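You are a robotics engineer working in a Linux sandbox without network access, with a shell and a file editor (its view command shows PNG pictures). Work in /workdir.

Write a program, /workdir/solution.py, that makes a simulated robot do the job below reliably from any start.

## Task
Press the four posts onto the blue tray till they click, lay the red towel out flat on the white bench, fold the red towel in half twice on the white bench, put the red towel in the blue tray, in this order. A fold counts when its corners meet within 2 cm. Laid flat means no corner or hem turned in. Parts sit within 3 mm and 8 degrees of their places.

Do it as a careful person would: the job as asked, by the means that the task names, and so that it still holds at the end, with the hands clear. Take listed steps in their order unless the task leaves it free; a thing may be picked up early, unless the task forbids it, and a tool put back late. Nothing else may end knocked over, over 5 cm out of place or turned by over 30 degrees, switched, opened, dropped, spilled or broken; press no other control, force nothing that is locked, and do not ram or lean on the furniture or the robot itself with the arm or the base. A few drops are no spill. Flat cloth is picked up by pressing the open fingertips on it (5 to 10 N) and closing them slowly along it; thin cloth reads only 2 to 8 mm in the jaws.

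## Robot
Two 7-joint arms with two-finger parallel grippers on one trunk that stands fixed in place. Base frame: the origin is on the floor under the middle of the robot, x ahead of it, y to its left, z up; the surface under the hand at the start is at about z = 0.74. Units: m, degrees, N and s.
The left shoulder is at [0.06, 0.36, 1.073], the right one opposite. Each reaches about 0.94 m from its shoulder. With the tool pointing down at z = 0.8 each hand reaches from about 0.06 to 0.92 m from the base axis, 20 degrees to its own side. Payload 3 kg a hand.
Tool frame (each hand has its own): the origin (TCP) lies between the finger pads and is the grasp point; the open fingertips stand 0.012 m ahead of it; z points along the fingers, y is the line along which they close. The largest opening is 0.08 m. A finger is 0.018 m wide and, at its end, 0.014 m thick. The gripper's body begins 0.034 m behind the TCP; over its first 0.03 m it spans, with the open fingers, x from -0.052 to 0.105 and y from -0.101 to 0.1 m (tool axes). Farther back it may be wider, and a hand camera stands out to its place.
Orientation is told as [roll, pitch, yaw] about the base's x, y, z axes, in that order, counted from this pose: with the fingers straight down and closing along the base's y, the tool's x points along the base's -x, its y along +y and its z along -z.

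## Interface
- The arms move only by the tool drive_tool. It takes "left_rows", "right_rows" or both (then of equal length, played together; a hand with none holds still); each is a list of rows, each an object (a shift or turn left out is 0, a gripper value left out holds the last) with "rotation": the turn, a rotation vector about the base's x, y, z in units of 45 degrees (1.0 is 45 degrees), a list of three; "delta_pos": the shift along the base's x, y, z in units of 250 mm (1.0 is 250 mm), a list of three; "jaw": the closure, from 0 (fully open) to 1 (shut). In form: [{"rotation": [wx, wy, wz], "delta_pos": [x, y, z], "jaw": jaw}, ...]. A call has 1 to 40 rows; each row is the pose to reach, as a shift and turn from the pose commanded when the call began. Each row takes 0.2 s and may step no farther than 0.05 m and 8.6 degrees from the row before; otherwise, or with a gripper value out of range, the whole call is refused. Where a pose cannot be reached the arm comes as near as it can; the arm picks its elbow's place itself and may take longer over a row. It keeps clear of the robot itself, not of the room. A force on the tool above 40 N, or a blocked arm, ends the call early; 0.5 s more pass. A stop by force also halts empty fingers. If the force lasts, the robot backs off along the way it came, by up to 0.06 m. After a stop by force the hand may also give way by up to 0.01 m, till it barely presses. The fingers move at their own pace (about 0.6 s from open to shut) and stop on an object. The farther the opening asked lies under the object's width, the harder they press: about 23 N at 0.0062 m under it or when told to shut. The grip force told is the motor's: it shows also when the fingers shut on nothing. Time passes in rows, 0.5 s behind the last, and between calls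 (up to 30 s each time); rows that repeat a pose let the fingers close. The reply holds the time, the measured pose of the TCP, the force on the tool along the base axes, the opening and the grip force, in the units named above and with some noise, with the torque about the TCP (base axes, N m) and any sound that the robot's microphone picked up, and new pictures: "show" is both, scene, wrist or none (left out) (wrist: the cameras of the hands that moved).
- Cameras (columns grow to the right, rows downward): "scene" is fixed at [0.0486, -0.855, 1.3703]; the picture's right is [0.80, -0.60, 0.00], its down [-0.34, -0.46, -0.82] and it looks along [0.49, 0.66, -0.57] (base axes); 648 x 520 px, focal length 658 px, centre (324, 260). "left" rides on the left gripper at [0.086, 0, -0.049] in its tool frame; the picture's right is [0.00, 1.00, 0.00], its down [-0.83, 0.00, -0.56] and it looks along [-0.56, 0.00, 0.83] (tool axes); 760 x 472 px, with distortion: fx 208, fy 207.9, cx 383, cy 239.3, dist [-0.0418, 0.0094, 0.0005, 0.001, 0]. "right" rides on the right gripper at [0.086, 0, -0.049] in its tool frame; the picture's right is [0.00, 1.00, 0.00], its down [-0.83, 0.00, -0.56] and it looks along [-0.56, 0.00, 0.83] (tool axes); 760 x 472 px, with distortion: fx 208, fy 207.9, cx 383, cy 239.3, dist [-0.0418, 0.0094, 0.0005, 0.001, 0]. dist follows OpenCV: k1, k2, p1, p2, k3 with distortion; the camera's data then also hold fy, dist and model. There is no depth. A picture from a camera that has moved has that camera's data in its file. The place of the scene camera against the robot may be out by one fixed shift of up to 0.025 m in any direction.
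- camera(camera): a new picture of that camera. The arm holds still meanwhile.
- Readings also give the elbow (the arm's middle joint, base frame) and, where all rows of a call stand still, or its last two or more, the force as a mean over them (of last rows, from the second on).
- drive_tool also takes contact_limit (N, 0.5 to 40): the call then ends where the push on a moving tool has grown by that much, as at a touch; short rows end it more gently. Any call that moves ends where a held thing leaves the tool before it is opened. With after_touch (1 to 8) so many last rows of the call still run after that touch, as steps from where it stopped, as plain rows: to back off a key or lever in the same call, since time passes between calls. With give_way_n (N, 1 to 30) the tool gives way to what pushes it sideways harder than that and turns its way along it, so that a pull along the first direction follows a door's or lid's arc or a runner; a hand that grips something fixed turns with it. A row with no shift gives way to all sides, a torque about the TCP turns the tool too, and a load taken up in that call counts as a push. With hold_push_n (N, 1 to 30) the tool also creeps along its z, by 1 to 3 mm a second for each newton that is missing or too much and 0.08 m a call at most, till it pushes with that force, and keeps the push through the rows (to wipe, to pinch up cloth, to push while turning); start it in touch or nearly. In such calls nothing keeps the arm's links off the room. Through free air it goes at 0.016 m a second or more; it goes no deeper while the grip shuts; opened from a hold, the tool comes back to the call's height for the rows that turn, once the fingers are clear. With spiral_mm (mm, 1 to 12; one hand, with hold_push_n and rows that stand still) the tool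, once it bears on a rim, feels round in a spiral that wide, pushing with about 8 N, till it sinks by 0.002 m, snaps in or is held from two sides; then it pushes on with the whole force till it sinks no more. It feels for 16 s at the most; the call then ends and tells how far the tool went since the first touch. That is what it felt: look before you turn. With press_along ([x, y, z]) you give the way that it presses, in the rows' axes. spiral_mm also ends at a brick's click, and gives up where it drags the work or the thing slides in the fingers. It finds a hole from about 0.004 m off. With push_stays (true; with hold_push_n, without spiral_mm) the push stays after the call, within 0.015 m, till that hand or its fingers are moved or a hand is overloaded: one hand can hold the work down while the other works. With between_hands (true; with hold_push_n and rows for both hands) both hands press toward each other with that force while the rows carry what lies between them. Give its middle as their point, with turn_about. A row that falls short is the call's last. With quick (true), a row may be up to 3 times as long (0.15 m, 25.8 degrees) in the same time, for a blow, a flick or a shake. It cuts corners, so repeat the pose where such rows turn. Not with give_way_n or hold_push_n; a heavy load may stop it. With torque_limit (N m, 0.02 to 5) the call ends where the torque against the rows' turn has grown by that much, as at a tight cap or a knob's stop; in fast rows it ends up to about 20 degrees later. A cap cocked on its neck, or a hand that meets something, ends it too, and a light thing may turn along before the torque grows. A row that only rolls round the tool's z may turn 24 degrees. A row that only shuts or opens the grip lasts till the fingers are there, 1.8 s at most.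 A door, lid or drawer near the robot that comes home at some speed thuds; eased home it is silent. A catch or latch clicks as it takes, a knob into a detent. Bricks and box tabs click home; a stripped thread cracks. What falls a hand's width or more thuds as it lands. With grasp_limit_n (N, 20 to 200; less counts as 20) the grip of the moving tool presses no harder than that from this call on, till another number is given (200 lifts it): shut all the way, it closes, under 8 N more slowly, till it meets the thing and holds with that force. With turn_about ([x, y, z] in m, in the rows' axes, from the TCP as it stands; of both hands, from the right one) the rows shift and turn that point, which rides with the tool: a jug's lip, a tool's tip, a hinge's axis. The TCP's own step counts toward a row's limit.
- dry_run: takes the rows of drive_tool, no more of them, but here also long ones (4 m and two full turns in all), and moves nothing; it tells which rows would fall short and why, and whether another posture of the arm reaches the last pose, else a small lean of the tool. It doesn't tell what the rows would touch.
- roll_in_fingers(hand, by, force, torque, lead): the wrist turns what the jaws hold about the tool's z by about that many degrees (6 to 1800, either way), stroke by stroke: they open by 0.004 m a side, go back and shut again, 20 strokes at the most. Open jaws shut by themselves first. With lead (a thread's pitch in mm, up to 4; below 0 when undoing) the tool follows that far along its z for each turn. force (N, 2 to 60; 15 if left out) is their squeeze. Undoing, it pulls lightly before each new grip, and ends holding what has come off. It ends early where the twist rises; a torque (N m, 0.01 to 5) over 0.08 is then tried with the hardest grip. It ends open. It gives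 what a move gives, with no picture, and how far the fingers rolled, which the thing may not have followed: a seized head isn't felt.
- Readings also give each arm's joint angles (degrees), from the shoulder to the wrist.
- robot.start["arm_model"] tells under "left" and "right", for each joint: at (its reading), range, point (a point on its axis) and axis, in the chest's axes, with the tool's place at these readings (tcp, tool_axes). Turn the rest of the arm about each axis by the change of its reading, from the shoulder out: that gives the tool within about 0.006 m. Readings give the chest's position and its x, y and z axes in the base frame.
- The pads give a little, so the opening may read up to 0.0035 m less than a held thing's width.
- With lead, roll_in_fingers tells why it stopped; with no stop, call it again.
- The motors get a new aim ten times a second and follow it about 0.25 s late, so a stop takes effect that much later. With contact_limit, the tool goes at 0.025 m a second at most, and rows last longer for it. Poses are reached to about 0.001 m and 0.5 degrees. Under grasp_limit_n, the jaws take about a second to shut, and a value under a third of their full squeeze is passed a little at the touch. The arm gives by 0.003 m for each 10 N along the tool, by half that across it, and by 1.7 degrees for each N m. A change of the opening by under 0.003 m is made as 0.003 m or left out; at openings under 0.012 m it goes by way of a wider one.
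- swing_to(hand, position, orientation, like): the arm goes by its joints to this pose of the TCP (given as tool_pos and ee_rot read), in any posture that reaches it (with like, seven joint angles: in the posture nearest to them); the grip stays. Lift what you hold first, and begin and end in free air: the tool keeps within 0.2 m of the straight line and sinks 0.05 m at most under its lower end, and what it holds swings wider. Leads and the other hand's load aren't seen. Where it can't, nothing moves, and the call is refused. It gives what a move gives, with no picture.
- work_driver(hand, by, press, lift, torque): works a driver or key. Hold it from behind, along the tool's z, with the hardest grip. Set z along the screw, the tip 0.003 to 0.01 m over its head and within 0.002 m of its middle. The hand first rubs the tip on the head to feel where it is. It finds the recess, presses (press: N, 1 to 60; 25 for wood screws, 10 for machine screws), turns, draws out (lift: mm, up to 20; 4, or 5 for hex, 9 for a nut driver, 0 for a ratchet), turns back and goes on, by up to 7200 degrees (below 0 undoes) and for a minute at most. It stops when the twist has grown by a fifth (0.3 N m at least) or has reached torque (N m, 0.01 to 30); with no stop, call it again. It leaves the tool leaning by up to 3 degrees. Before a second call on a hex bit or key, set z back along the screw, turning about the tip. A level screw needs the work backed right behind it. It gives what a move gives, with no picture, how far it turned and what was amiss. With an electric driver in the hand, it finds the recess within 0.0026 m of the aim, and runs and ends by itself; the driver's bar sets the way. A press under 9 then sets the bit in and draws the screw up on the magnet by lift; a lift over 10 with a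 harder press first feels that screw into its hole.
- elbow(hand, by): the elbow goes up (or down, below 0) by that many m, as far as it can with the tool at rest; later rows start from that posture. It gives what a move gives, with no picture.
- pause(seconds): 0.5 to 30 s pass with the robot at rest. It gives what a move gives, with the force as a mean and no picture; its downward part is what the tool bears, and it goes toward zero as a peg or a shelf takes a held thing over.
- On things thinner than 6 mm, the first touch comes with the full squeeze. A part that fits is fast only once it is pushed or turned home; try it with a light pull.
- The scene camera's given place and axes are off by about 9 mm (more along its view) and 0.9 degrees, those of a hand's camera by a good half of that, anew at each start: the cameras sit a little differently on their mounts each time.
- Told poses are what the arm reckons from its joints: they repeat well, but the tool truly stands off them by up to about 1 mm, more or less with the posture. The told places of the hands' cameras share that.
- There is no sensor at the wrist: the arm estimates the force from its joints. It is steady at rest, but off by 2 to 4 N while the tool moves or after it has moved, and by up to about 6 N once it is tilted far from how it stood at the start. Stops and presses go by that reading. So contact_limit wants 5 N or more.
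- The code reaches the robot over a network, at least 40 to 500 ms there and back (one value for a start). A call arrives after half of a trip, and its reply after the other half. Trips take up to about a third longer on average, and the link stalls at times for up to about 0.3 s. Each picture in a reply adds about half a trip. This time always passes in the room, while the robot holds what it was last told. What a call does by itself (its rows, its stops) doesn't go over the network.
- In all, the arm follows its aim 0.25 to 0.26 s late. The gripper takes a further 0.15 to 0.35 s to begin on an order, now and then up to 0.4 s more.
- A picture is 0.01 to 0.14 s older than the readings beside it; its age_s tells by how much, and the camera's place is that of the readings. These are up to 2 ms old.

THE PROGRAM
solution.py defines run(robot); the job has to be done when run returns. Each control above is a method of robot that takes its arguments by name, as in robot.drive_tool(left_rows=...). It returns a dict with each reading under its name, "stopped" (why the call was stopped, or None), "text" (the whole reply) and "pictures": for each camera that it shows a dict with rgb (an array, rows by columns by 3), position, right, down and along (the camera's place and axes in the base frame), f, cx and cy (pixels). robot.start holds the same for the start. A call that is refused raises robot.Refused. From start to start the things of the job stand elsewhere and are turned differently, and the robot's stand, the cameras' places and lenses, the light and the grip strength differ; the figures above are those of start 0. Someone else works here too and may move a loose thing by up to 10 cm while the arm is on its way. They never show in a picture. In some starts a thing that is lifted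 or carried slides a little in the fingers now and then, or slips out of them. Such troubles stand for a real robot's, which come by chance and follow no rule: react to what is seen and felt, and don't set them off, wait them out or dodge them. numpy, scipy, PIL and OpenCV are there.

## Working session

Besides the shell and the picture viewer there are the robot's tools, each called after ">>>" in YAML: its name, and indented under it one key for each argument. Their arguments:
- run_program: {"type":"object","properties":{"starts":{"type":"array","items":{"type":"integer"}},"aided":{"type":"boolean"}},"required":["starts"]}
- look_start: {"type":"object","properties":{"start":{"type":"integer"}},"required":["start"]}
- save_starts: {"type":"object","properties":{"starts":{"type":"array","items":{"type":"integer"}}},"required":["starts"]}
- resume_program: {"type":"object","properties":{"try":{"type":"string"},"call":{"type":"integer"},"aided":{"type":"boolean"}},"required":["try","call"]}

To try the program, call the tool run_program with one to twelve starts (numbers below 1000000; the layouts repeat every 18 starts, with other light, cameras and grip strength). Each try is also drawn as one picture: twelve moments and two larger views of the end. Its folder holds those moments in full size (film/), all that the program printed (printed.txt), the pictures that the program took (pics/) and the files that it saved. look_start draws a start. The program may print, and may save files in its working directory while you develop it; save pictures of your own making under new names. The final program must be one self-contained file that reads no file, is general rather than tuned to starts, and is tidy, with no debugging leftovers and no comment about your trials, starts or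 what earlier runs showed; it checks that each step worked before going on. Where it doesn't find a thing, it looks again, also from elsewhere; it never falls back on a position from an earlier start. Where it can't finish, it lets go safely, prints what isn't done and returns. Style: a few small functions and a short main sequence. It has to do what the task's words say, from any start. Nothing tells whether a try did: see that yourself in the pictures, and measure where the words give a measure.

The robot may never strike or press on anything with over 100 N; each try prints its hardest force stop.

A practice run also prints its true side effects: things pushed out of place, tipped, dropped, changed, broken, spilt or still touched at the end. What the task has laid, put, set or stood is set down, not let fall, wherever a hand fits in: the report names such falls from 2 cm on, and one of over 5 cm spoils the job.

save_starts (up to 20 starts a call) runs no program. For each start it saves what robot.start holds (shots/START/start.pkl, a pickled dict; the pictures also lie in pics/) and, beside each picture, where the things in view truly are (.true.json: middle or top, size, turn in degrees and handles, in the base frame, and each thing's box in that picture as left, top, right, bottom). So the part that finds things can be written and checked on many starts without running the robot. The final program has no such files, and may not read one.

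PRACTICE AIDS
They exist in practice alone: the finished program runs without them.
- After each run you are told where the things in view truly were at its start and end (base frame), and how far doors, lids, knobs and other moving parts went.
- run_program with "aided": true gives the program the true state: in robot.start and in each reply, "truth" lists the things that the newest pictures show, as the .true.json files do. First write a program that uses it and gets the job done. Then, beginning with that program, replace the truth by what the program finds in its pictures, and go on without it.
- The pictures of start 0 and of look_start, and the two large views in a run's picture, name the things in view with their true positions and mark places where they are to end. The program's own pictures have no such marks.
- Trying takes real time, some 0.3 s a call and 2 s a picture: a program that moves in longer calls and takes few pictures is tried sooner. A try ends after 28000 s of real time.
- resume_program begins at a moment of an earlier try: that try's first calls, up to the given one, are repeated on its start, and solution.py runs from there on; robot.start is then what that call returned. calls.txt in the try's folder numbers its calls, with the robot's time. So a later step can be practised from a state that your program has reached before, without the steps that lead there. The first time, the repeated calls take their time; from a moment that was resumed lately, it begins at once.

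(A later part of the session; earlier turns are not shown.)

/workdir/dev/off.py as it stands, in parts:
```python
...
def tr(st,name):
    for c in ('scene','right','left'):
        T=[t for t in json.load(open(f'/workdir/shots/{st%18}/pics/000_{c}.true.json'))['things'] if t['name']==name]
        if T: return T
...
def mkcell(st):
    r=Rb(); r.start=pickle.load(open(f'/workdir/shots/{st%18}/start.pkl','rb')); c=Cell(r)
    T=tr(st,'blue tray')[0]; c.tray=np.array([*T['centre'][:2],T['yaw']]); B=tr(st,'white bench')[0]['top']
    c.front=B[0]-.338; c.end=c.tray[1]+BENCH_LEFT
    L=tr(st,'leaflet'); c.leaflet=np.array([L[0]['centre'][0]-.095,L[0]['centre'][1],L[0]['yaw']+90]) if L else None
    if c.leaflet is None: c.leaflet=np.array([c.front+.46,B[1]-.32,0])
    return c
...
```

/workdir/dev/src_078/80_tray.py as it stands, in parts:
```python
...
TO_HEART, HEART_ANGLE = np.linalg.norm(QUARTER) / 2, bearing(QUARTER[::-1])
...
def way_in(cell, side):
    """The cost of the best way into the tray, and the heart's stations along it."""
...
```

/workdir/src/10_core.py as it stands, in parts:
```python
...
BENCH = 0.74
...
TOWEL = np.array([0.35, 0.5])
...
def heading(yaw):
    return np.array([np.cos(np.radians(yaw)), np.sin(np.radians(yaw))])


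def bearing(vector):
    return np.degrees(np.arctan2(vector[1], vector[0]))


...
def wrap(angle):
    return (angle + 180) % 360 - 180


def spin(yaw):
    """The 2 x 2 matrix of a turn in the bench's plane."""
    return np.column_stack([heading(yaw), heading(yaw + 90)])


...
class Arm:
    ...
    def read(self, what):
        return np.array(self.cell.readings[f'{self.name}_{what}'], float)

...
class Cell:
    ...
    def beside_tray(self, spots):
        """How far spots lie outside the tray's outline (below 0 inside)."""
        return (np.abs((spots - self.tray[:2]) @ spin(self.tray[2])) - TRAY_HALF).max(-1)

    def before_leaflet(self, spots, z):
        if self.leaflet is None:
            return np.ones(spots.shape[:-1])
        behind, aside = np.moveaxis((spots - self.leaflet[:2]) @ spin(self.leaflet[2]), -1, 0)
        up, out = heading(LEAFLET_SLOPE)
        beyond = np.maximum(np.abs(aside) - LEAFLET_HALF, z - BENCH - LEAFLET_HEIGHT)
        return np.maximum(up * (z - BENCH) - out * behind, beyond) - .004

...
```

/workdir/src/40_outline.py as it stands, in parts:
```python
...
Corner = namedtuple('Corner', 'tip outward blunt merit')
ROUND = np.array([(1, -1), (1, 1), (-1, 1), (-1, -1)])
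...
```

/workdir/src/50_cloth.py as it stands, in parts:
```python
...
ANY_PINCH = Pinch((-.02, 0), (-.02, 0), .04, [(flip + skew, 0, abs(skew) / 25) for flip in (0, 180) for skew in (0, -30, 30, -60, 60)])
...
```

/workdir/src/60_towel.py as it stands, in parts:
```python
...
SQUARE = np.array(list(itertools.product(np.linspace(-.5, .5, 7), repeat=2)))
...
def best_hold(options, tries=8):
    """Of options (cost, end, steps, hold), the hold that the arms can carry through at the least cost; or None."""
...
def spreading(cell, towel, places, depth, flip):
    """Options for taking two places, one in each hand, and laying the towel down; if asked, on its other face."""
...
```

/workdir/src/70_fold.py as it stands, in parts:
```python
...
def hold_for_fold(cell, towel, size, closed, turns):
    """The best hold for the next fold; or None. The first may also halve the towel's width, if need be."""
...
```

```bash
cd /workdir; cat src/20_vision.py src/30_posts.py
```

```text
# ---------------------------------------------------------------- pictures

class View:
    """A white-balanced picture and the camera that took it."""

    def __init__(self, picture, mount=np.zeros(6)):
        self.picture = picture
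        rgb = cv2.GaussianBlur(picture['rgb'].astype(np.float32), (0, 0), .6) + 1
        grey = rgb[(rgb.min(2) > .65 * rgb.max(2)) & (rgb[..., 1] > 60)]
        self.rgb = rgb / np.median(grey / grey[:, 1:2], 0) if len(grey) else rgb
        self.lens = np.array([[picture['f'], 0, picture['cx']], [0, picture.get('fy', picture['f']), picture['cy']],
                              [0, 0, 1]], float)
        self.distortion = np.array(picture.get('dist', np.zeros(5)), float)
        self.correct(mount)

    def correct(self, mount):
        """Place the camera by its told pose and a correction (shift, turn) in its own axes."""
        told = np.column_stack([self.picture[key] for key in ('right', 'down', 'along')])
        self.eye = self.picture['position'] + told @ mount[:3]
        self.axes = told @ Rotation.from_rotvec(mount[3:]).as_matrix()

    def pixels(self, points):
        local = (np.asarray(points) - self.eye) @ self.axes
        x, y = np.moveaxis(local[..., :2] / np.maximum(local[..., 2:], 1e-3), -1, 0)
        k1, k2, p1, p2, _ = self.distortion
        square = x * x + y * y
        gain = 1 + k1 * square + k2 * square ** 2
        bent = np.stack([x * gain + 2 * p1 * x * y + p2 * (square + 2 * x * x),
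                         y * gain + 2 * p2 * x * y + p1 * (square + 2 * y * y)], -1)
        return bent * np.diag(self.lens)[:2] + self.lens[:2, 2]

    def spots(self, pixels, z=BENCH):
        """Where the rays through pixels meet the level z."""
        flat = cv2.undistortPoints(np.reshape(pixels, (-1, 1, 2)).astype(float), self.lens, self.distortion)[:, 0]
        rays = np.c_[flat, np.ones(len(flat))] @ self.axes.T
        return self.eye[:2] + rays[:, :2] * (z - self.eye[2]) / np.minimum(rays[:, 2:], -1e-3)

    def sample(self, points):
        """The colours at a grid (rows, columns, 3) of points; 0 outside the picture."""
        return cv2.remap(self.rgb, self.pixels(points).astype(np.float32), None, cv2.INTER_LINEAR)

    def outlines(self, has_colour, least=25):
        mask = has_colour(cv2.resize(self.rgb, None, fx=2, fy=2)).astype(np.uint8)
        found = cv2.findContours(mask, cv2.RETR_EXTERNAL, cv2.CHAIN_APPROX_NONE)[0]
        return [outline[:, 0] / 2 - .25 for outline in found if cv2.contourArea(outline) >= 4 * least]

    def holds(self, outline):
        return outline.min() > 1 and (outline.max(0) < np.array(self.rgb.shape[1::-1]) - 2).all()


def is_yellow(rgb):
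    r, g, b = np.moveaxis(rgb, -1, 0)
    return (g - b > .3 * g) & (g > .62 * r) & (r > 25) & (r > .95 * g)


def is_blue(rgb):
    r, g, b = np.moveaxis(rgb, -1, 0)
    return (b - r > .27 * b) & (b > 1.12 * g) & (b > 18)


def box_round(spots):
    """Middle, long side, short side and direction of the long side of the least rectangle round spots."""
    middle, (a, b), yaw = cv2.minAreaRect((1000 * spots).astype(np.float32))
    return np.array(middle) / 1000, max(a, b) / 1000, min(a, b) / 1000, yaw + 90 * (b > a)


def area_of(spots):
    return cv2.contourArea((1000 * spots).astype(np.float32)) / 1e6


def rings(profile, angles=range(0, 360, 15)):
    """Points on circles (place along x, radius) about the x axis; angles count from the top."""
    return np.array([[(x, *(radius * heading(angle))[::-1]) for angle in angles] for x, radius in profile])


# A post's surface, with its socket toward +x.
POST = rings([(POST_LENGTH / 2, POST_RADIUS)] + [(-POST_LENGTH / 2 + .006 * (1 - heading(a)[1]), POST_RADIUS * heading(a)[0])
                                                 for a in (0, 20, 40, 60, 75, 90)]).reshape(-1, 3)
FAN = np.column_stack([heading(angle) for angle in range(0, 360, 15)])


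def lying(post, points=POST, floor=BENCH):
    """Points of a post that lies at (x, y, direction of its socket), in the base frame."""
    return np.concatenate([points[..., :2] @ spin(post[2]).T + post[:2], points[..., 2:] + floor + POST_RADIUS], -1)


def overhang(view, outline, points):
    """By how many pixels the picture of a convex body stands out over an outline, in each direction."""
    return (view.pixels(points) @ FAN).max(0) - (outline @ FAN).max(0)


def socket_signs(view, post, floor):
    """How plainly the picture shows this post's ring, and its hole where that faces the camera."""
    facing = int(bearing([view.eye[2] - floor, (view.eye[:2] - post[:2]) @ heading(post[2] + 90)]))
    skin = rings([(x, POST_RADIUS) for x in np.arange(.005, .0181, .0005)], range(facing - 40, facing + 41, 8))
    shade = view.sample(lying(post, skin, floor))[..., 0].mean(1) + 1
    ring = (1 - 2 * shade[5:-5] / (shade[:-10] + shade[10:])).max()
    hole = lying(post, rings([(POST_LENGTH / 2, .002)]), floor)
    shown = unit(view.eye - hole[0, 0])[:2] @ heading(post[2])
    darkness = 1 - view.sample(hole)[..., 0].mean() / np.median(shade)
    return min(ring, .04), np.clip(shown - .15, 0, .3) * (darkness - .18 - .4 * shown)


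def find_posts(cell, view):
    """The posts that lie in full view, as (pose, outline, how sure its direction is)."""
    found = []
    for outline in filter(view.holds, view.outlines(is_yellow)):
        middle, length, _, yaw = box_round(view.spots(outline, BENCH + POST_RADIUS))
        if not .04 < length < .11 or cell.clearance(np.r_[middle, BENCH + .03]) < -.012 or middle[1] < cell.tray[1] - .3:
            continue
        if any(np.linalg.norm(view.spots(outline, TRAY_RIM + .03) - cell.pins()[pin], axis=1).min() < .016 for pin in cell.fitted):
            continue
        floor = floor_at(cell, middle)
        fits = [least_squares(lambda post: overhang(view, outline, lying(post, floor=floor)), [*middle, yaw + flip],
                              x_scale=[.001, .001, 3], max_nfev=12) for flip in (0, 180)]
        signs = [sum(socket_signs(view, fit.x, floor)) - .15 * fit.fun.std() for fit in fits]
        best = fits[int(np.argmax(signs))]
        size = np.linalg.norm(np.ptp(outline, axis=0))
        if best.fun.std() < .3 + .022 * size and abs(best.fun.mean()) < .6 + .03 * size:
            found.append((best.x, outline, abs(signs[0] - signs[1])))
    return found


def floor_at(cell, spot):
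    return TRAY_FLOOR if cell.tray is not None and cell.beside_tray(spot) < 0 else BENCH


def find_tray(view):
    """The tray's middle and the direction of its short sides, or None."""
    for outline in sorted(view.outlines(is_blue, 800), key=len, reverse=True):
        spots = view.spots(outline, TRAY_RIM - .004)
        middle, length, width, yaw = box_round(spots)
        if np.abs([width, length] - 2 * TRAY_HALF).max() < .028 and area_of(spots) > .75 * length * width:
            return np.array([*middle, yaw + 90])
    return None


def find_leaflet(view):
    """The middle of the leaflet's foot and the way it leans, from the two blue figures low on it; or None."""
    figures = []
    for outline in filter(view.holds, view.outlines(is_blue, 80)):
        spots = view.spots(outline, BENCH + .055)
        if .004 < area_of(spots) < .04:
            moments = cv2.moments(outline.astype(np.float32))
            figures.append(view.spots([moments['m10'] / moments['m00'], moments['m01'] / moments['m00']], BENCH + .055)[0])
    for left, right in sorted(itertools.permutations(figures, 2), key=lambda pair: pair[0][0] + pair[1][0]):
        yaw = wrap(bearing(left - right) - 90)
        if abs(np.linalg.norm(left - right) - .202) < .018 and abs(yaw) < 30:
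            return np.array([*((left + right) / 2 - .035 * heading(yaw)), yaw])
    return None


def level_grid(xs, ys, z=BENCH):
    return np.stack(np.meshgrid(xs, ys, [z], indexing='ij'), -1)[:, :, 0]


def find_front(view, y):
    """The x of the bench's front edge near y: the first long, sharp step from the dark floor to the bright top."""
    xs = np.arange(.2, .62, .002)
    shade = np.log(view.sample(level_grid(xs, np.arange(y - .25, y + .25, .004)))[..., 1] + 5)
    smooth = cv2.blur(shade, (9, 3))
    grain = cv2.blur(np.abs(shade - cv2.blur(shade, (5, 5))), (9, 3))
    plain = np.median(smooth - 8 * grain, axis=1)
    seen = np.median(shade, axis=1) > np.log(6)
    return xs[4 + np.argmax((plain[8:] - plain[:-8]) * seen[:-8])]


def find_end(cell, view):
    """The y of the bench's left edge, by the wall: the sharpest step into shade there."""
    ys = cell.tray[1] + BENCH_LEFT + np.arange(-.04, .2, .002)
    shade = np.log(view.sample(level_grid(cell.front + np.arange(.03, .45, .004), ys))[..., 1] + 5)
    steps = np.median(np.where(shade[:, 6:] > np.log(6), shade[:, :-6] - shade[:, 6:], 0), axis=0)
    log('end', ys[3 + steps.argmax()], steps.max())  # DEV
    return ys[3 + steps.argmax()] if steps.max() > .12 else cell.end


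def find_pin(view, guess):
    """The place of the bare pin near a guess: a grey disc amid the blue. Or None."""
    steps = np.arange(-32, 33) * .0005
    r, _, b = np.moveaxis(view.sample(level_grid(guess[0] + steps, guess[1] + steps, PIN_TOP - .002)), -1, 0)
    blue = np.clip((b - r) / (b + 1) / .45, 0, 1).astype(np.float32)
    radii = np.hypot(*np.meshgrid(steps[17:-17], steps[17:-17]))
    disc, ring = radii < .0038, (radii > .0045) & (radii < .007)
    match = cv2.matchTemplate(blue, (ring / ring.sum() - disc / disc.sum()).astype(np.float32), cv2.TM_CCORR)
    log('pin match', match.max())  # DEV
    return guess + steps[15:-15][list(np.unravel_index(match.argmax(), match.shape))] if match.max() > .36 else None


def shows_yellow(view, points):
    """Whether a post's colour fills the places of a grid of points in the picture."""
    return np.mean(is_yellow(view.sample(points))) > .9


def find_heap(cell, view):
    """The spots that the crumpled towel covers, as a tree to search; or None."""
    spots = level_grid(cell.front + np.arange(0, BENCH_DEPTH, .004), np.arange(cell.tray[1], cell.end, .004), BENCH + .015)
    r, g, _ = np.moveaxis(view.sample(spots), -1, 0)
    red = cv2.morphologyEx(((r > 1.6 * g) & (r > 20)).astype(np.uint8), cv2.MORPH_OPEN, np.ones((2, 2)))
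    red = cv2.morphologyEx(red, cv2.MORPH_CLOSE, np.ones((7, 7))) > 0
    return cKDTree(spots[red][:, :2]) if red.any() else None


def calibrate(cell, views):
    """Correct the mounts of the hands' cameras so that all their views agree on where the posts lie."""
    arms = list(views)
    sights = [(arms.index(arm), view, *sight) for arm in arms for view in views[arm] for sight in find_posts(cell, view)]
    posts, matched = [], []
    for camera, view, post, outline, _ in sorted(sights, key=lambda sight: -sight[4]):
        gaps = [np.linalg.norm(post[:2] - known[:2]) for known in posts]
        if min(gaps, default=1) > .03:
            posts.append(post)
            gaps.append(0)
        matched.append((camera, view, int(np.argmin(gaps)), outline))

    def errors(x):
        parts = [x[:12] / np.tile([.004, .004, .006, .006, .006, .006], 2)]
        for camera, view, index, outline in matched:
            view.correct(x[6 * camera:6 * camera + 6])
            ahead, behind = overhang(view, outline, lying(x[12 + 3 * index:15 + 3 * index])).reshape(2, -1)
            parts += [ahead - behind, .2 * (ahead + behind - np.mean(ahead + behind))]
        return np.concatenate(parts)

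    scale = np.r_[np.tile([.001] * 3 + [.003] * 3, 2), np.tile([.001, .001, 3], len(posts))]
    x = least_squares(errors, np.r_[np.zeros(12), np.ravel(posts)], loss='soft_l1', x_scale=scale, max_nfev=25).x
    for camera, arm in enumerate(arms):
        arm.mount = x[6 * camera:6 * camera + 6]
        for view in views[arm]:
            view.correct(arm.mount)
    counts = np.bincount([index for _, _, index, _ in matched], minlength=len(posts))
    log('calibrated', x[:12], counts, x[12:].reshape(-1, 3))  # DEV
    return [x[12 + 3 * index:15 + 3 * index] for index in np.argsort(-counts)[:4] if counts[index] > 1]


# ---------------------------------------------------------------- looking round

def first(things):
    return next((thing for thing in things if thing is not None), None)


def overviews(arm, ys):
    """Pictures from high over the front of the bench, taken as they are asked for."""
    for y in ys:
        if arm.swing([[(.42, y, 1.08, 0, 15)]]) is not None:
            yield arm.look()


def locate_tray(cell):
    """Look for the tray with the right hand, from over its last place and then from elsewhere."""
    for view in overviews(cell.right, np.array([0, .15, -.15, .3]) + (-.3 if cell.tray is None else cell.tray[1])):
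        tray, cell.leaflet = find_tray(view), first([find_leaflet(view), cell.leaflet])
        if tray is not None:
            if cell.tray is not None:
                tray[2] = cell.tray[2] + wrap(2 * (tray[2] - cell.tray[2])) / 2
            cell.tray = tray
            log('tray', tray, 'leaflet', cell.leaflet)  # DEV
            return view
    raise Unfinished('the tray was not found')


def survey(cell):
    """Find the tray, the leaflet and the bench's edge, and correct both cameras on the posts."""
    views = [View(cell.robot.start['pictures'][name]) for name in ('right', 'left', 'scene')]
    cell.tray, cell.leaflet = first(map(find_tray, views)), first(map(find_leaflet, views[:2]))
    if cell.tray is not None:
        cell.left.park()
    view = locate_tray(cell)
    if cell.leaflet is None:
        closer = (cell.right.look_at(cell.tray[:2] + [.2, y], .4) for y in (.1, 0))
        cell.leaflet = first(map(find_leaflet, filter(None, closer)))
    cell.front, cell.end = find_front(view, cell.tray[1] + .2), cell.tray[1] + BENCH_LEFT
    x, y = np.mean([post[:2] for post, _, _ in find_posts(cell, view)] or [cell.tray[:2] + [0, .3]], 0)
    views = {}
    for arm in (cell.left, cell.right):
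        arm.other.park()
        views[arm] = list(overviews(arm, [y + .1 * arm.side]))
        for yaw, tilt, z in ((-60, 10, .92), (60, 10, .92), (0, 30, 1.0)):
            ways = [[(*([min(x, reach), y] + .03 * heading(yaw)), z, yaw, tilt)] for reach in (.62, .55, .48)]
            if arm.swing(ways, extra=[0, 1, 2]) is not None:
                views[arm].append(arm.look())
    cell.loose = calibrate(cell, views)
    cell.heap = first(find_heap(cell, view) for view in views[cell.left])
    locate_tray(cell)


# ---------------------------------------------------------------- the posts

# A lying post is taken with the hand leaning toward its socket; a quarter turn then stands it on the socket.
PICK_TILT, FIT_TILT = -27, 63
GRIP_HEIGHT, GRIP_BACK, POST_OPENING = 0.0165, 0.0065, 0.042
AXIS_OFFSET, SOCKET_DROP = GRIP_HEIGHT - POST_RADIUS, GRIP_BACK + POST_LENGTH / 2
# Grips are (tilt, turn from the post's axis); a post that is hemmed in is taken by its ends.
FIT_GRIP, ANY_GRIP = [(PICK_TILT, 0)], list(itertools.product((10, -10, -27, 30), (0, 180)))
END_GRIP = list(itertools.product((0, 20, -20), (90, -90)))


def way_down(pose):
    return [raised(pose, height) for height in (.15, .07, 0)]


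def way_to_post(cell, post, tilt=PICK_TILT, flip=0):
    spot = post[:2] - GRIP_BACK * heading(post[2]) * abs(heading(flip)[0])
    return way_down([*spot, floor_at(cell, post[:2]) + GRIP_HEIGHT, post[2] + flip, tilt])


def opening_for(flip):
    return POST_OPENING if abs(heading(flip)[0]) > .5 else .074


def holds_post(arm):
    return arm.read('grip_force') > 5 and arm.read('grip_width') > .0155


def take_post(cell, arm, post, way):
    """Go down a way and take the post, if it still lies there as believed. Tells whether it is held."""
    opening = opening_for(way[0, 3] - post[2])
    arm.move(way[1:2], opening=opening)
    view, floor = arm.look(), floor_at(cell, post[:2])
    core = rings([(x, .6 * POST_RADIUS) for x in np.linspace(-.023, .025, 9)], (-90, 0, 90))
    there = shows_yellow(view, lying(post, core, floor))
    log('there', there, socket_signs(view, post + [0, 0, 180], floor))  # DEV
    if there and socket_signs(view, post + [0, 0, 180], floor)[1] > .02:
        cell.loose.append(post + [0, 0, 180])
    elif there:
        arm.move([raised(way[2], .028)])
        if not arm.move(way[2:], contact_limit=12)['stopped']:
            arm.set_jaws([0, 0])
        if not holds_post(arm):
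            arm.set_jaws([opening])
    arm.move(way[:1], speed=.15)
    return holds_post(arm)


def lay_post_down(cell, arm, tilt, flip):
    """Lay the held post on a free spot, turned so that the right hand can take it well. Returns its pose."""
    spots = level_grid(cell.front + np.arange(.08, .34, .04), cell.tray[1] + np.arange(.1, .7, .04))[..., :2].reshape(-1, 2)
    room = np.min([cell.beside_tray(spots), cell.from_heap(spots),
                   *(np.linalg.norm(spots - post[:2], axis=1) for post in cell.loose)], 0)
    reach = np.abs(np.linalg.norm(spots - cell.right.shoulder, axis=1) - .55)
    for spot in spots[np.argsort(.1 * reach - np.minimum(room, .09))[:16]]:
        picks = [way_to_post(cell, np.array([*spot, yaw])) for yaw in range(0, 360, 30)]
        handy = cell.right.plan(picks, swing=False, worst=1, opening=POST_OPENING, alone=arm is cell.left)
        ways = [way_to_post(cell, np.array([*spot, way[0, 3]]), tilt, flip) for _, _, way in handy]
        way = arm.swing(ways, worst=1.5, opening=opening_for(flip)) if ways else None
        if way is not None:
            arm.move([raised(way[2], .045)])
            arm.move(way[2:], contact_limit=12)
            arm.set_jaws([opening_for(flip) - .012, opening_for(flip)])
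            arm.move(way[:1])
            return np.array([*spot, way[0, 3] - flip])
    raise Unfinished('there is no room to lay a post down')


def held_offset(arm, view):
    """Where the held post stands from the TCP; None if it has slid or leans, or shows its hole."""
    pose = arm.pose
    top = pose[2] + POST_LENGTH - SOCKET_DROP - .006
    for outline in view.outlines(is_yellow, 600):
        middle, length, width, _ = box_round(view.spots(outline, top))
        if np.linalg.norm(middle - pose[:2]) < .02: log('held', (middle - pose[:2]) @ spin(pose[3]), length, width)  # DEV
        crown = level_grid(middle[0] + np.linspace(-.004, .004, 5), middle[1] + np.linspace(-.004, .004, 5), top)
        if np.linalg.norm(middle - pose[:2] + AXIS_OFFSET * heading(pose[3])) < .0045 and length < 1.15 * width:
            shade = view.sample(crown)[..., 0]
            return middle - pose[:2] if shade.min() > .6 * shade.max() and shows_yellow(view, crown) else None
    return None


def push_home(arm, seat):
    """Lower the post over its pin, feeling for the pin if it lands on it, and press. Tells whether it clicked."""
    arm.move([raised(seat, .04), raised(seat, .022)], speed=.1)
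    replies = [arm.move([raised(seat, .005)], speed=.02, contact_limit=8)]
    feel = {'spiral_mm': 4} if arm.pose[2] > seat[2] + .009 else {}
    for options in ({'hold_push_n': 22, **feel}, {'hold_push_n': 30}):
        if not any('snap' in reply.get('heard', '') for reply in replies) and (feel or arm.pose[2] > seat[2] - .008):
            replies.append(arm.cell.call('drive_tool', right_rows=[{}] * 7, press_along=[0, 0, -1], **options))
            feel = {}
    return any('snap' in reply.get('heard', '') for reply in replies)


def fit_post(cell, index):
    """Press the post in the right hand onto a pin. Tells whether it clicked home."""
    arm = cell.right
    for _ in range(2):
        guess, ways = cell.pins()[index], []
        for yaw in range(0, 360, 10):
            seat = np.array([*(guess + AXIS_OFFSET * heading(yaw)), TRAY_RIM + SOCKET_DROP, yaw, FIT_TILT])
            beside = seat + [*(.045 * heading(yaw)), .04, 0, 0]
            ways.append([raised(beside, .1), beside, raised(seat, .04), seat])
        way = arm.swing(ways, opening=.034)
        if way is None or not holds_post(arm):
            return False
        arm.move(way[1:2])
        view = arm.look()
        pin, offset = find_pin(view, guess), held_offset(arm, view)
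        log('pin', pin, guess, offset)  # DEV
        clicked = pin is not None and offset is not None and push_home(arm, np.array([*(pin - offset), *way[-1, 2:]]))
        if clicked:
            arm.set_jaws([.034, .034])
            cell.fitted.append(index)
            cell.tray[:2] += (pin - guess) / 2
        arm.move([[*arm.pose[:2], way[1, 2], *way[1, 3:]], way[0]], speed=.12)
        if clicked or offset is None:
            return clicked
        locate_tray(cell)
    return False


def reach_for_post(cell):
    """Swing over the nearest post that can be taken for fitting, else over one that can be taken at all."""
    posts = sorted(cell.loose, key=lambda post: np.linalg.norm(post[:2] - cell.right.shoulder))
    for grips, arm in [(FIT_GRIP, cell.right), *itertools.product((ANY_GRIP, END_GRIP), (cell.right, cell.left))]:
        options = {'worst': 1.3 if grips is FIT_GRIP else 2.5, 'opening': opening_for(grips[0][1])}
        for post in posts:
            cell.loose = [other for other in posts if other is not post]
            ways = [way_to_post(cell, post, *grip) for grip in grips]
            if arm.plan(ways, swing=False, alone=True, **options):
                arm.other.park()
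                way = arm.swing(ways, **options)
                if way is not None:
                    return arm, post, way, grips is FIT_GRIP
    raise Unfinished(f'{4 - len(cell.fitted)} of the posts could not be found or reached')


def look_for_posts(cell, last):
    """Look at the loose posts afresh: from close over a spot, and from further round if some are missing."""
    sights = []
    cell.left.park()
    rounds = [(cell.tray[:2] + shift, .36) for shift in ((0, .25), (0, 0), (-.1, .4), (.15, .35))]
    for spot, distance in [(last, .26), *rounds]:
        view = cell.right.look_at(spot, distance, yaws=(-30, 0, 30))
        sights += find_posts(cell, view) if view else []
        cell.loose = []
        for post, _, _ in sorted(sights, key=lambda sight: -len(sight[1])):
            if all(np.linalg.norm(post[:2] - known[:2]) > .018 for known in cell.loose):
                cell.loose.append(post)
        if len(cell.loose) + len(cell.fitted) >= 4:
            break
    log('posts', np.array(cell.loose))  # DEV


def fit_posts(cell):
    """Press the four posts home, the far pins first. A post that lies unhandily is first laid elsewhere."""
    last = cell.tray[:2] + [0, .25]
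    for _ in range(18):
        if len(cell.loose) + len(cell.fitted) < 4:
            look_for_posts(cell, last)
        arm, post, way, for_fitting = reach_for_post(cell)
        last = post[:2]
        if take_post(cell, arm, post, way) and for_fitting:
            bare = set(range(4)) - set(cell.fitted)
            fit_post(cell, max(bare, key=lambda index: np.linalg.norm(cell.pins()[index] - arm.shoulder)))
        if holds_post(arm):
            cell.loose.append(lay_post_down(cell, arm, way[0, 4], way[0, 3] - post[2]))
        if len(cell.fitted) == 4:
            return
    raise Unfinished(f'{4 - len(cell.fitted)} of the posts could not be fitted')
```

```bash
cd /workdir; cat > dev/tU.py <<'E'
exec(open('/workdir/dev/off.py').read())
towel_truth=lambda *a:None
class Fake(Outline):
    def __init__(s,mid,axis,size):
        # axis: direction of long side
        s.middle=np.array(mid); s.size=np.array(size)
        s.corners=[Corner(mid+spin(axis)@(g*s.size[::-1]/2),axis+bearing(g),0,1) for g in ROUND]
        s.rim=np.array([c.tip for c in s.corners]); s.area=np.prod(size)
    def stripe_near(s,*a): return .007
    def as_rectangle(s,size,slack): return s.corners
def cellof(st):
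    c=mkcell(st); c.end=tr(st,'white bench')[0]['top'][1]+.615; c.fitted=[0,1,2,3]; return c
def after(hold,depth):
    f=hold.stations[-1,3]; mid=hold.stations[-1,:2]-(depth/2-.014)*heading(f); return mid,f
if __name__=='__main__':
  for st in map(int,sys.argv[1:]):
    c=cellof(st); t0=time.time()
    t=Fake(np.array([c.front+.25,c.tray[1]+.5]),90,TOWEL)
    h=best_hold(spreading(c,t,[(k,ANY_PINCH) for k in t.corners[1:3]],TOWEL[0]-.014,False)+spreading(c,t,[(k,ANY_PINCH) for k in (t.corners[3],t.corners[0])],TOWEL[0]-.014,False))
    if h is None: print(st,'no spread'); continue
    mid,f=after(h,.35); s='%2d flat (%.2f %.2f) %4d c%.1f t%.0f|'%(st,mid[0]-c.front,mid[1]-c.tray[1],f+90,h.cost,time.time()-t0)
    t=Fake(mid,f+90,TOWEL); t0=time.time()
    h=hold_for_fold(c,t,TOWEL,None,None)
    if h is None: print(s,'no fold1'); continue
    wide=h.size[1]<TOWEL[1]; mid,f=after(h,.25 if wide else .175)
    s+=' F1 %s from %4d to %4d (%.2f %.2f) c%.1f t%.0f|'%('n' if wide else 'W',h.start[3],f,mid[0]-c.front,mid[1]-c.tray[1],h.cost,time.time()-t0)
    t=Fake(mid,f+90,h.size); closed=f; sides={turn:-turn if wide else turn for turn in (1,-1)}; t0=time.time()
    turns={turn: min(way_in(c, side)[0], 3) for turn, side in sides.items()}
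    h2=hold_for_fold(c,t,h.size,closed,turns)
    if h2 is None: print(s,'no fold2'); continue
    mid,f=after(h2,.175 if wide else .25); side=sides[np.sign(wrap(h2.start[3]-closed))]
    stn=way_in(c,side)[1]; goal,wanted=stn[0,:2]-TO_HEART*heading(stn[0,3]),stn[0,3]+side*HEART_ANGLE; lie=f+90*side*wide
    print(s,'F2 from %4d to %4d (%.2f %.2f) c%.1f t%.0f side %d way %.1f/%.1f slide %.2f turn %d'%(h2.start[3],f,mid[0]-c.front,mid[1]-c.tray[1],h2.cost,time.time()-t0,side,way_in(c,side)[0],way_in(c,-side)[0],np.linalg.norm(goal-mid),wrap(wanted-lie)),flush=True)
E
(python3 dev/tU.py 0 1 2 3 4 5 6 7 8 > /tmp/a.txt 2>&1 &) ; timeout 550 python3 dev/tU.py 9 10 11 12 13 14 15 16 17 > /tmp/b.txt 2>&1; sleep 5; cat /tmp/a.txt /tmp/b.txt
```

```text
 0 flat (0.28 0.62)   90 c1.3 t1| F1 n from  -90 to  -75 (0.28 0.61) c1.0 t2| F2 from   15 to   15 (0.27 0.41) c0.4 t1 side -1 way 0.0/0.0 slide 0.12 turn -40
 1 flat (0.22 0.53)   90 c0.7 t1| F1 n from   90 to   90 (0.22 0.40) c0.9 t1| F2 from    0 to  -15 (0.22 0.38) c0.1 t1 side 1 way 0.0/0.0 slide 0.10 turn -132
 2 flat (0.22 0.47)  270 c0.2 t1| F1 W from    0 to    0 (0.13 0.46) c0.8 t1| no fold2
 3 flat (0.22 0.62)   90 c2.4 t1| F1 n from   89 to  105 (0.28 0.49) c2.8 t14| F2 from  194 to  165 (0.28 0.41) c0.2 t1 side -1 way 0.0/0.0 slide 0.17 turn 172
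 4 flat (0.22 0.56)   90 c0.9 t1| F1 n from   89 to  105 (0.25 0.44) c3.3 t7| F2 from  194 to  165 (0.22 0.41) c0.4 t1 side -1 way 1.0/1.0 slide 0.16 turn 157
 5 flat (0.22 0.59)   90 c1.4 t1| F1 n from   90 to  105 (0.28 0.47) c2.4 t14| F2 from  194 to  180 (0.30 0.37) c0.2 t1 side -1 way 0.0/0.0 slide 0.07 turn 130
 6 flat (0.22 0.61)   90 c0.5 t1| F1 n from   90 to  105 (0.25 0.49) c2.8 t10| F2 from   14 to  -15 (0.27 0.44) c0.2 t1 side 1 way 1.2/2.9 slide 0.11 turn -152
 7 flat (0.20 0.46)   90 c1.8 t1| F1 n from   90 to   90 (0.22 0.38) c1.4 t5| F2 from    0 to    0 (0.13 0.35) c0.1 t1 side 1 way 0.0/0.0 slide 0.13 turn -143
 8 flat (0.20 0.46)   90 c2.0 t1| F1 n from  -90 to  -90 (0.22 0.41) c1.3 t2| F2 from    0 to    0 (0.24 0.37) c0.1 t1 side -1 way 0.0/0.0 slide 0.06 turn -31
 9 flat (0.22 0.62)   90 c1.5 t1| F1 n from  -90 to  -75 (0.25 0.62) c1.0 t2| F2 from  195 to  180 (0.22 0.47) c0.3 t1 side 1 way 1.0/7.0 slide 0.17 turn 8
10 flat (0.20 0.52)   90 c1.5 t1| F1 n from  -90 to  -30 (0.24 0.47) c0.9 t1| F2 from  240 to  180 (0.15 0.46) c2.2 t15 side 1 way 0.7/5.4 slide 0.23 turn 19
11 flat (0.20 0.49)   90 c1.8 t1| F1 n from  -90 to  -90 (0.22 0.44) c1.2 t2| F2 from    0 to    0 (0.17 0.40) c0.1 t1 side -1 way 1.1/1.0 slide 0.15 turn -32
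12 flat (0.22 0.53)   90 c0.7 t1| F1 n from   90 to  105 (0.25 0.43) c0.8 t1| F2 from   14 to    0 (0.24 0.37) c0.2 t1 side 1 way 0.0/0.0 slide 0.07 turn -136
13 flat (0.22 0.64)   90 c1.6 t1| F1 n from   89 to  120 (0.27 0.47) c1.3 t2| F2 from   30 to    0 (0.30 0.40) c0.5 t1 side 1 way 0.3/0.7 slide 0.10 turn -159
14 flat (0.20 0.62)   90 c1.3 t1| F1 n from  -90 to  -30 (0.24 0.47) c1.0 t1| no fold2
15 flat (0.21 0.55)  270 c1.2 t1| F1 n from  -90 to  -30 (0.24 0.53) c0.9 t1| no fold2
16 flat (0.20 0.55)   90 c0.2 t1| F1 n from  -90 to  -90 (0.22 0.52) c1.3 t2| F2 from    0 to    0 (0.24 0.46) c0.1 t1 side -1 way 1.0/3.2 slide 0.14 turn -12
17 flat (0.22 0.58)   90 c0.6 t1| F1 n from   90 to  105 (0.25 0.53) c0.7 t1| F2 from   14 to   15 (0.27 0.38) c0.1 t1 side 1 way 0.0/0.0 slide 0.08 turn -169
```

```bash
cd /workdir; cat > dev/tV.py <<'E'
exec(open('/workdir/dev/tU.py').read().split("if __name__")[0])
c=cellof(2); print(c.tray,c.front,c.leaflet)
size=np.array([.175,.5])
for axis in (0,-15,15,-30,30):
  for x in (.2,.24,.28):
    s='%d %.2f '%(axis,x)
    for y in (.30,.34,.38,.42):
        t=Fake(np.array([c.front+x,c.tray[1]+y]),axis,size); rim=t.middle+(SQUARE*size[::-1])@spin(axis).T
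        room=min(c.beside_tray(rim).min(),c.before_leaflet(rim,BENCH).min())
        if room<.005: s+='     x     |'; continue
        for closed in (axis+90,axis-90):
            h=hold_for_fold(c,t,size,closed,{1:0,-1:0}); s+=' %4.1f'%h.cost if h else '   . '
        s+=' |'
    print(s,flush=True)
E
timeout 560 python3 dev/tV.py
```

```text
[ 0.485  0.024 91.   ] 0.25499999999999995 [ 0.709  0.18  -7.   ]
0 0.20   1.4  1.4 |  1.3  1.3 |  1.3  1.3 |  1.4  1.5 |
0 0.24      x     |     x     |     x     |     x     |
0 0.28      x     |     x     |     x     |     x     |
-15 0.20      x     |  1.5  1.5 |  1.5  1.5 |  1.3  1.3 |
-15 0.24      x     |     x     |     x     |     x     |
-15 0.28      x     |     x     |     x     |     x     |
15 0.20      x     |     x     |  2.1  2.1 |  2.4  2.5 |
15 0.24      x     |     x     |     x     |   .    .  |
15 0.28      x     |     x     |     x     |   .    .  |
-30 0.20      x     |     x     |  1.5  1.5 |  1.2  1.3 |
-30 0.24      x     |     x     |     x     |     x     |
-30 0.28      x     |     x     |     x     |     x     |
30 0.20   4.5  4.5 |  4.5  4.5 |  5.2  5.1 |   .    .  |
30 0.24      x     |  4.0  4.1 |   .    .  |   .    .  |
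30 0.28      x     |     x     |   .    .  |   .    .  |
```

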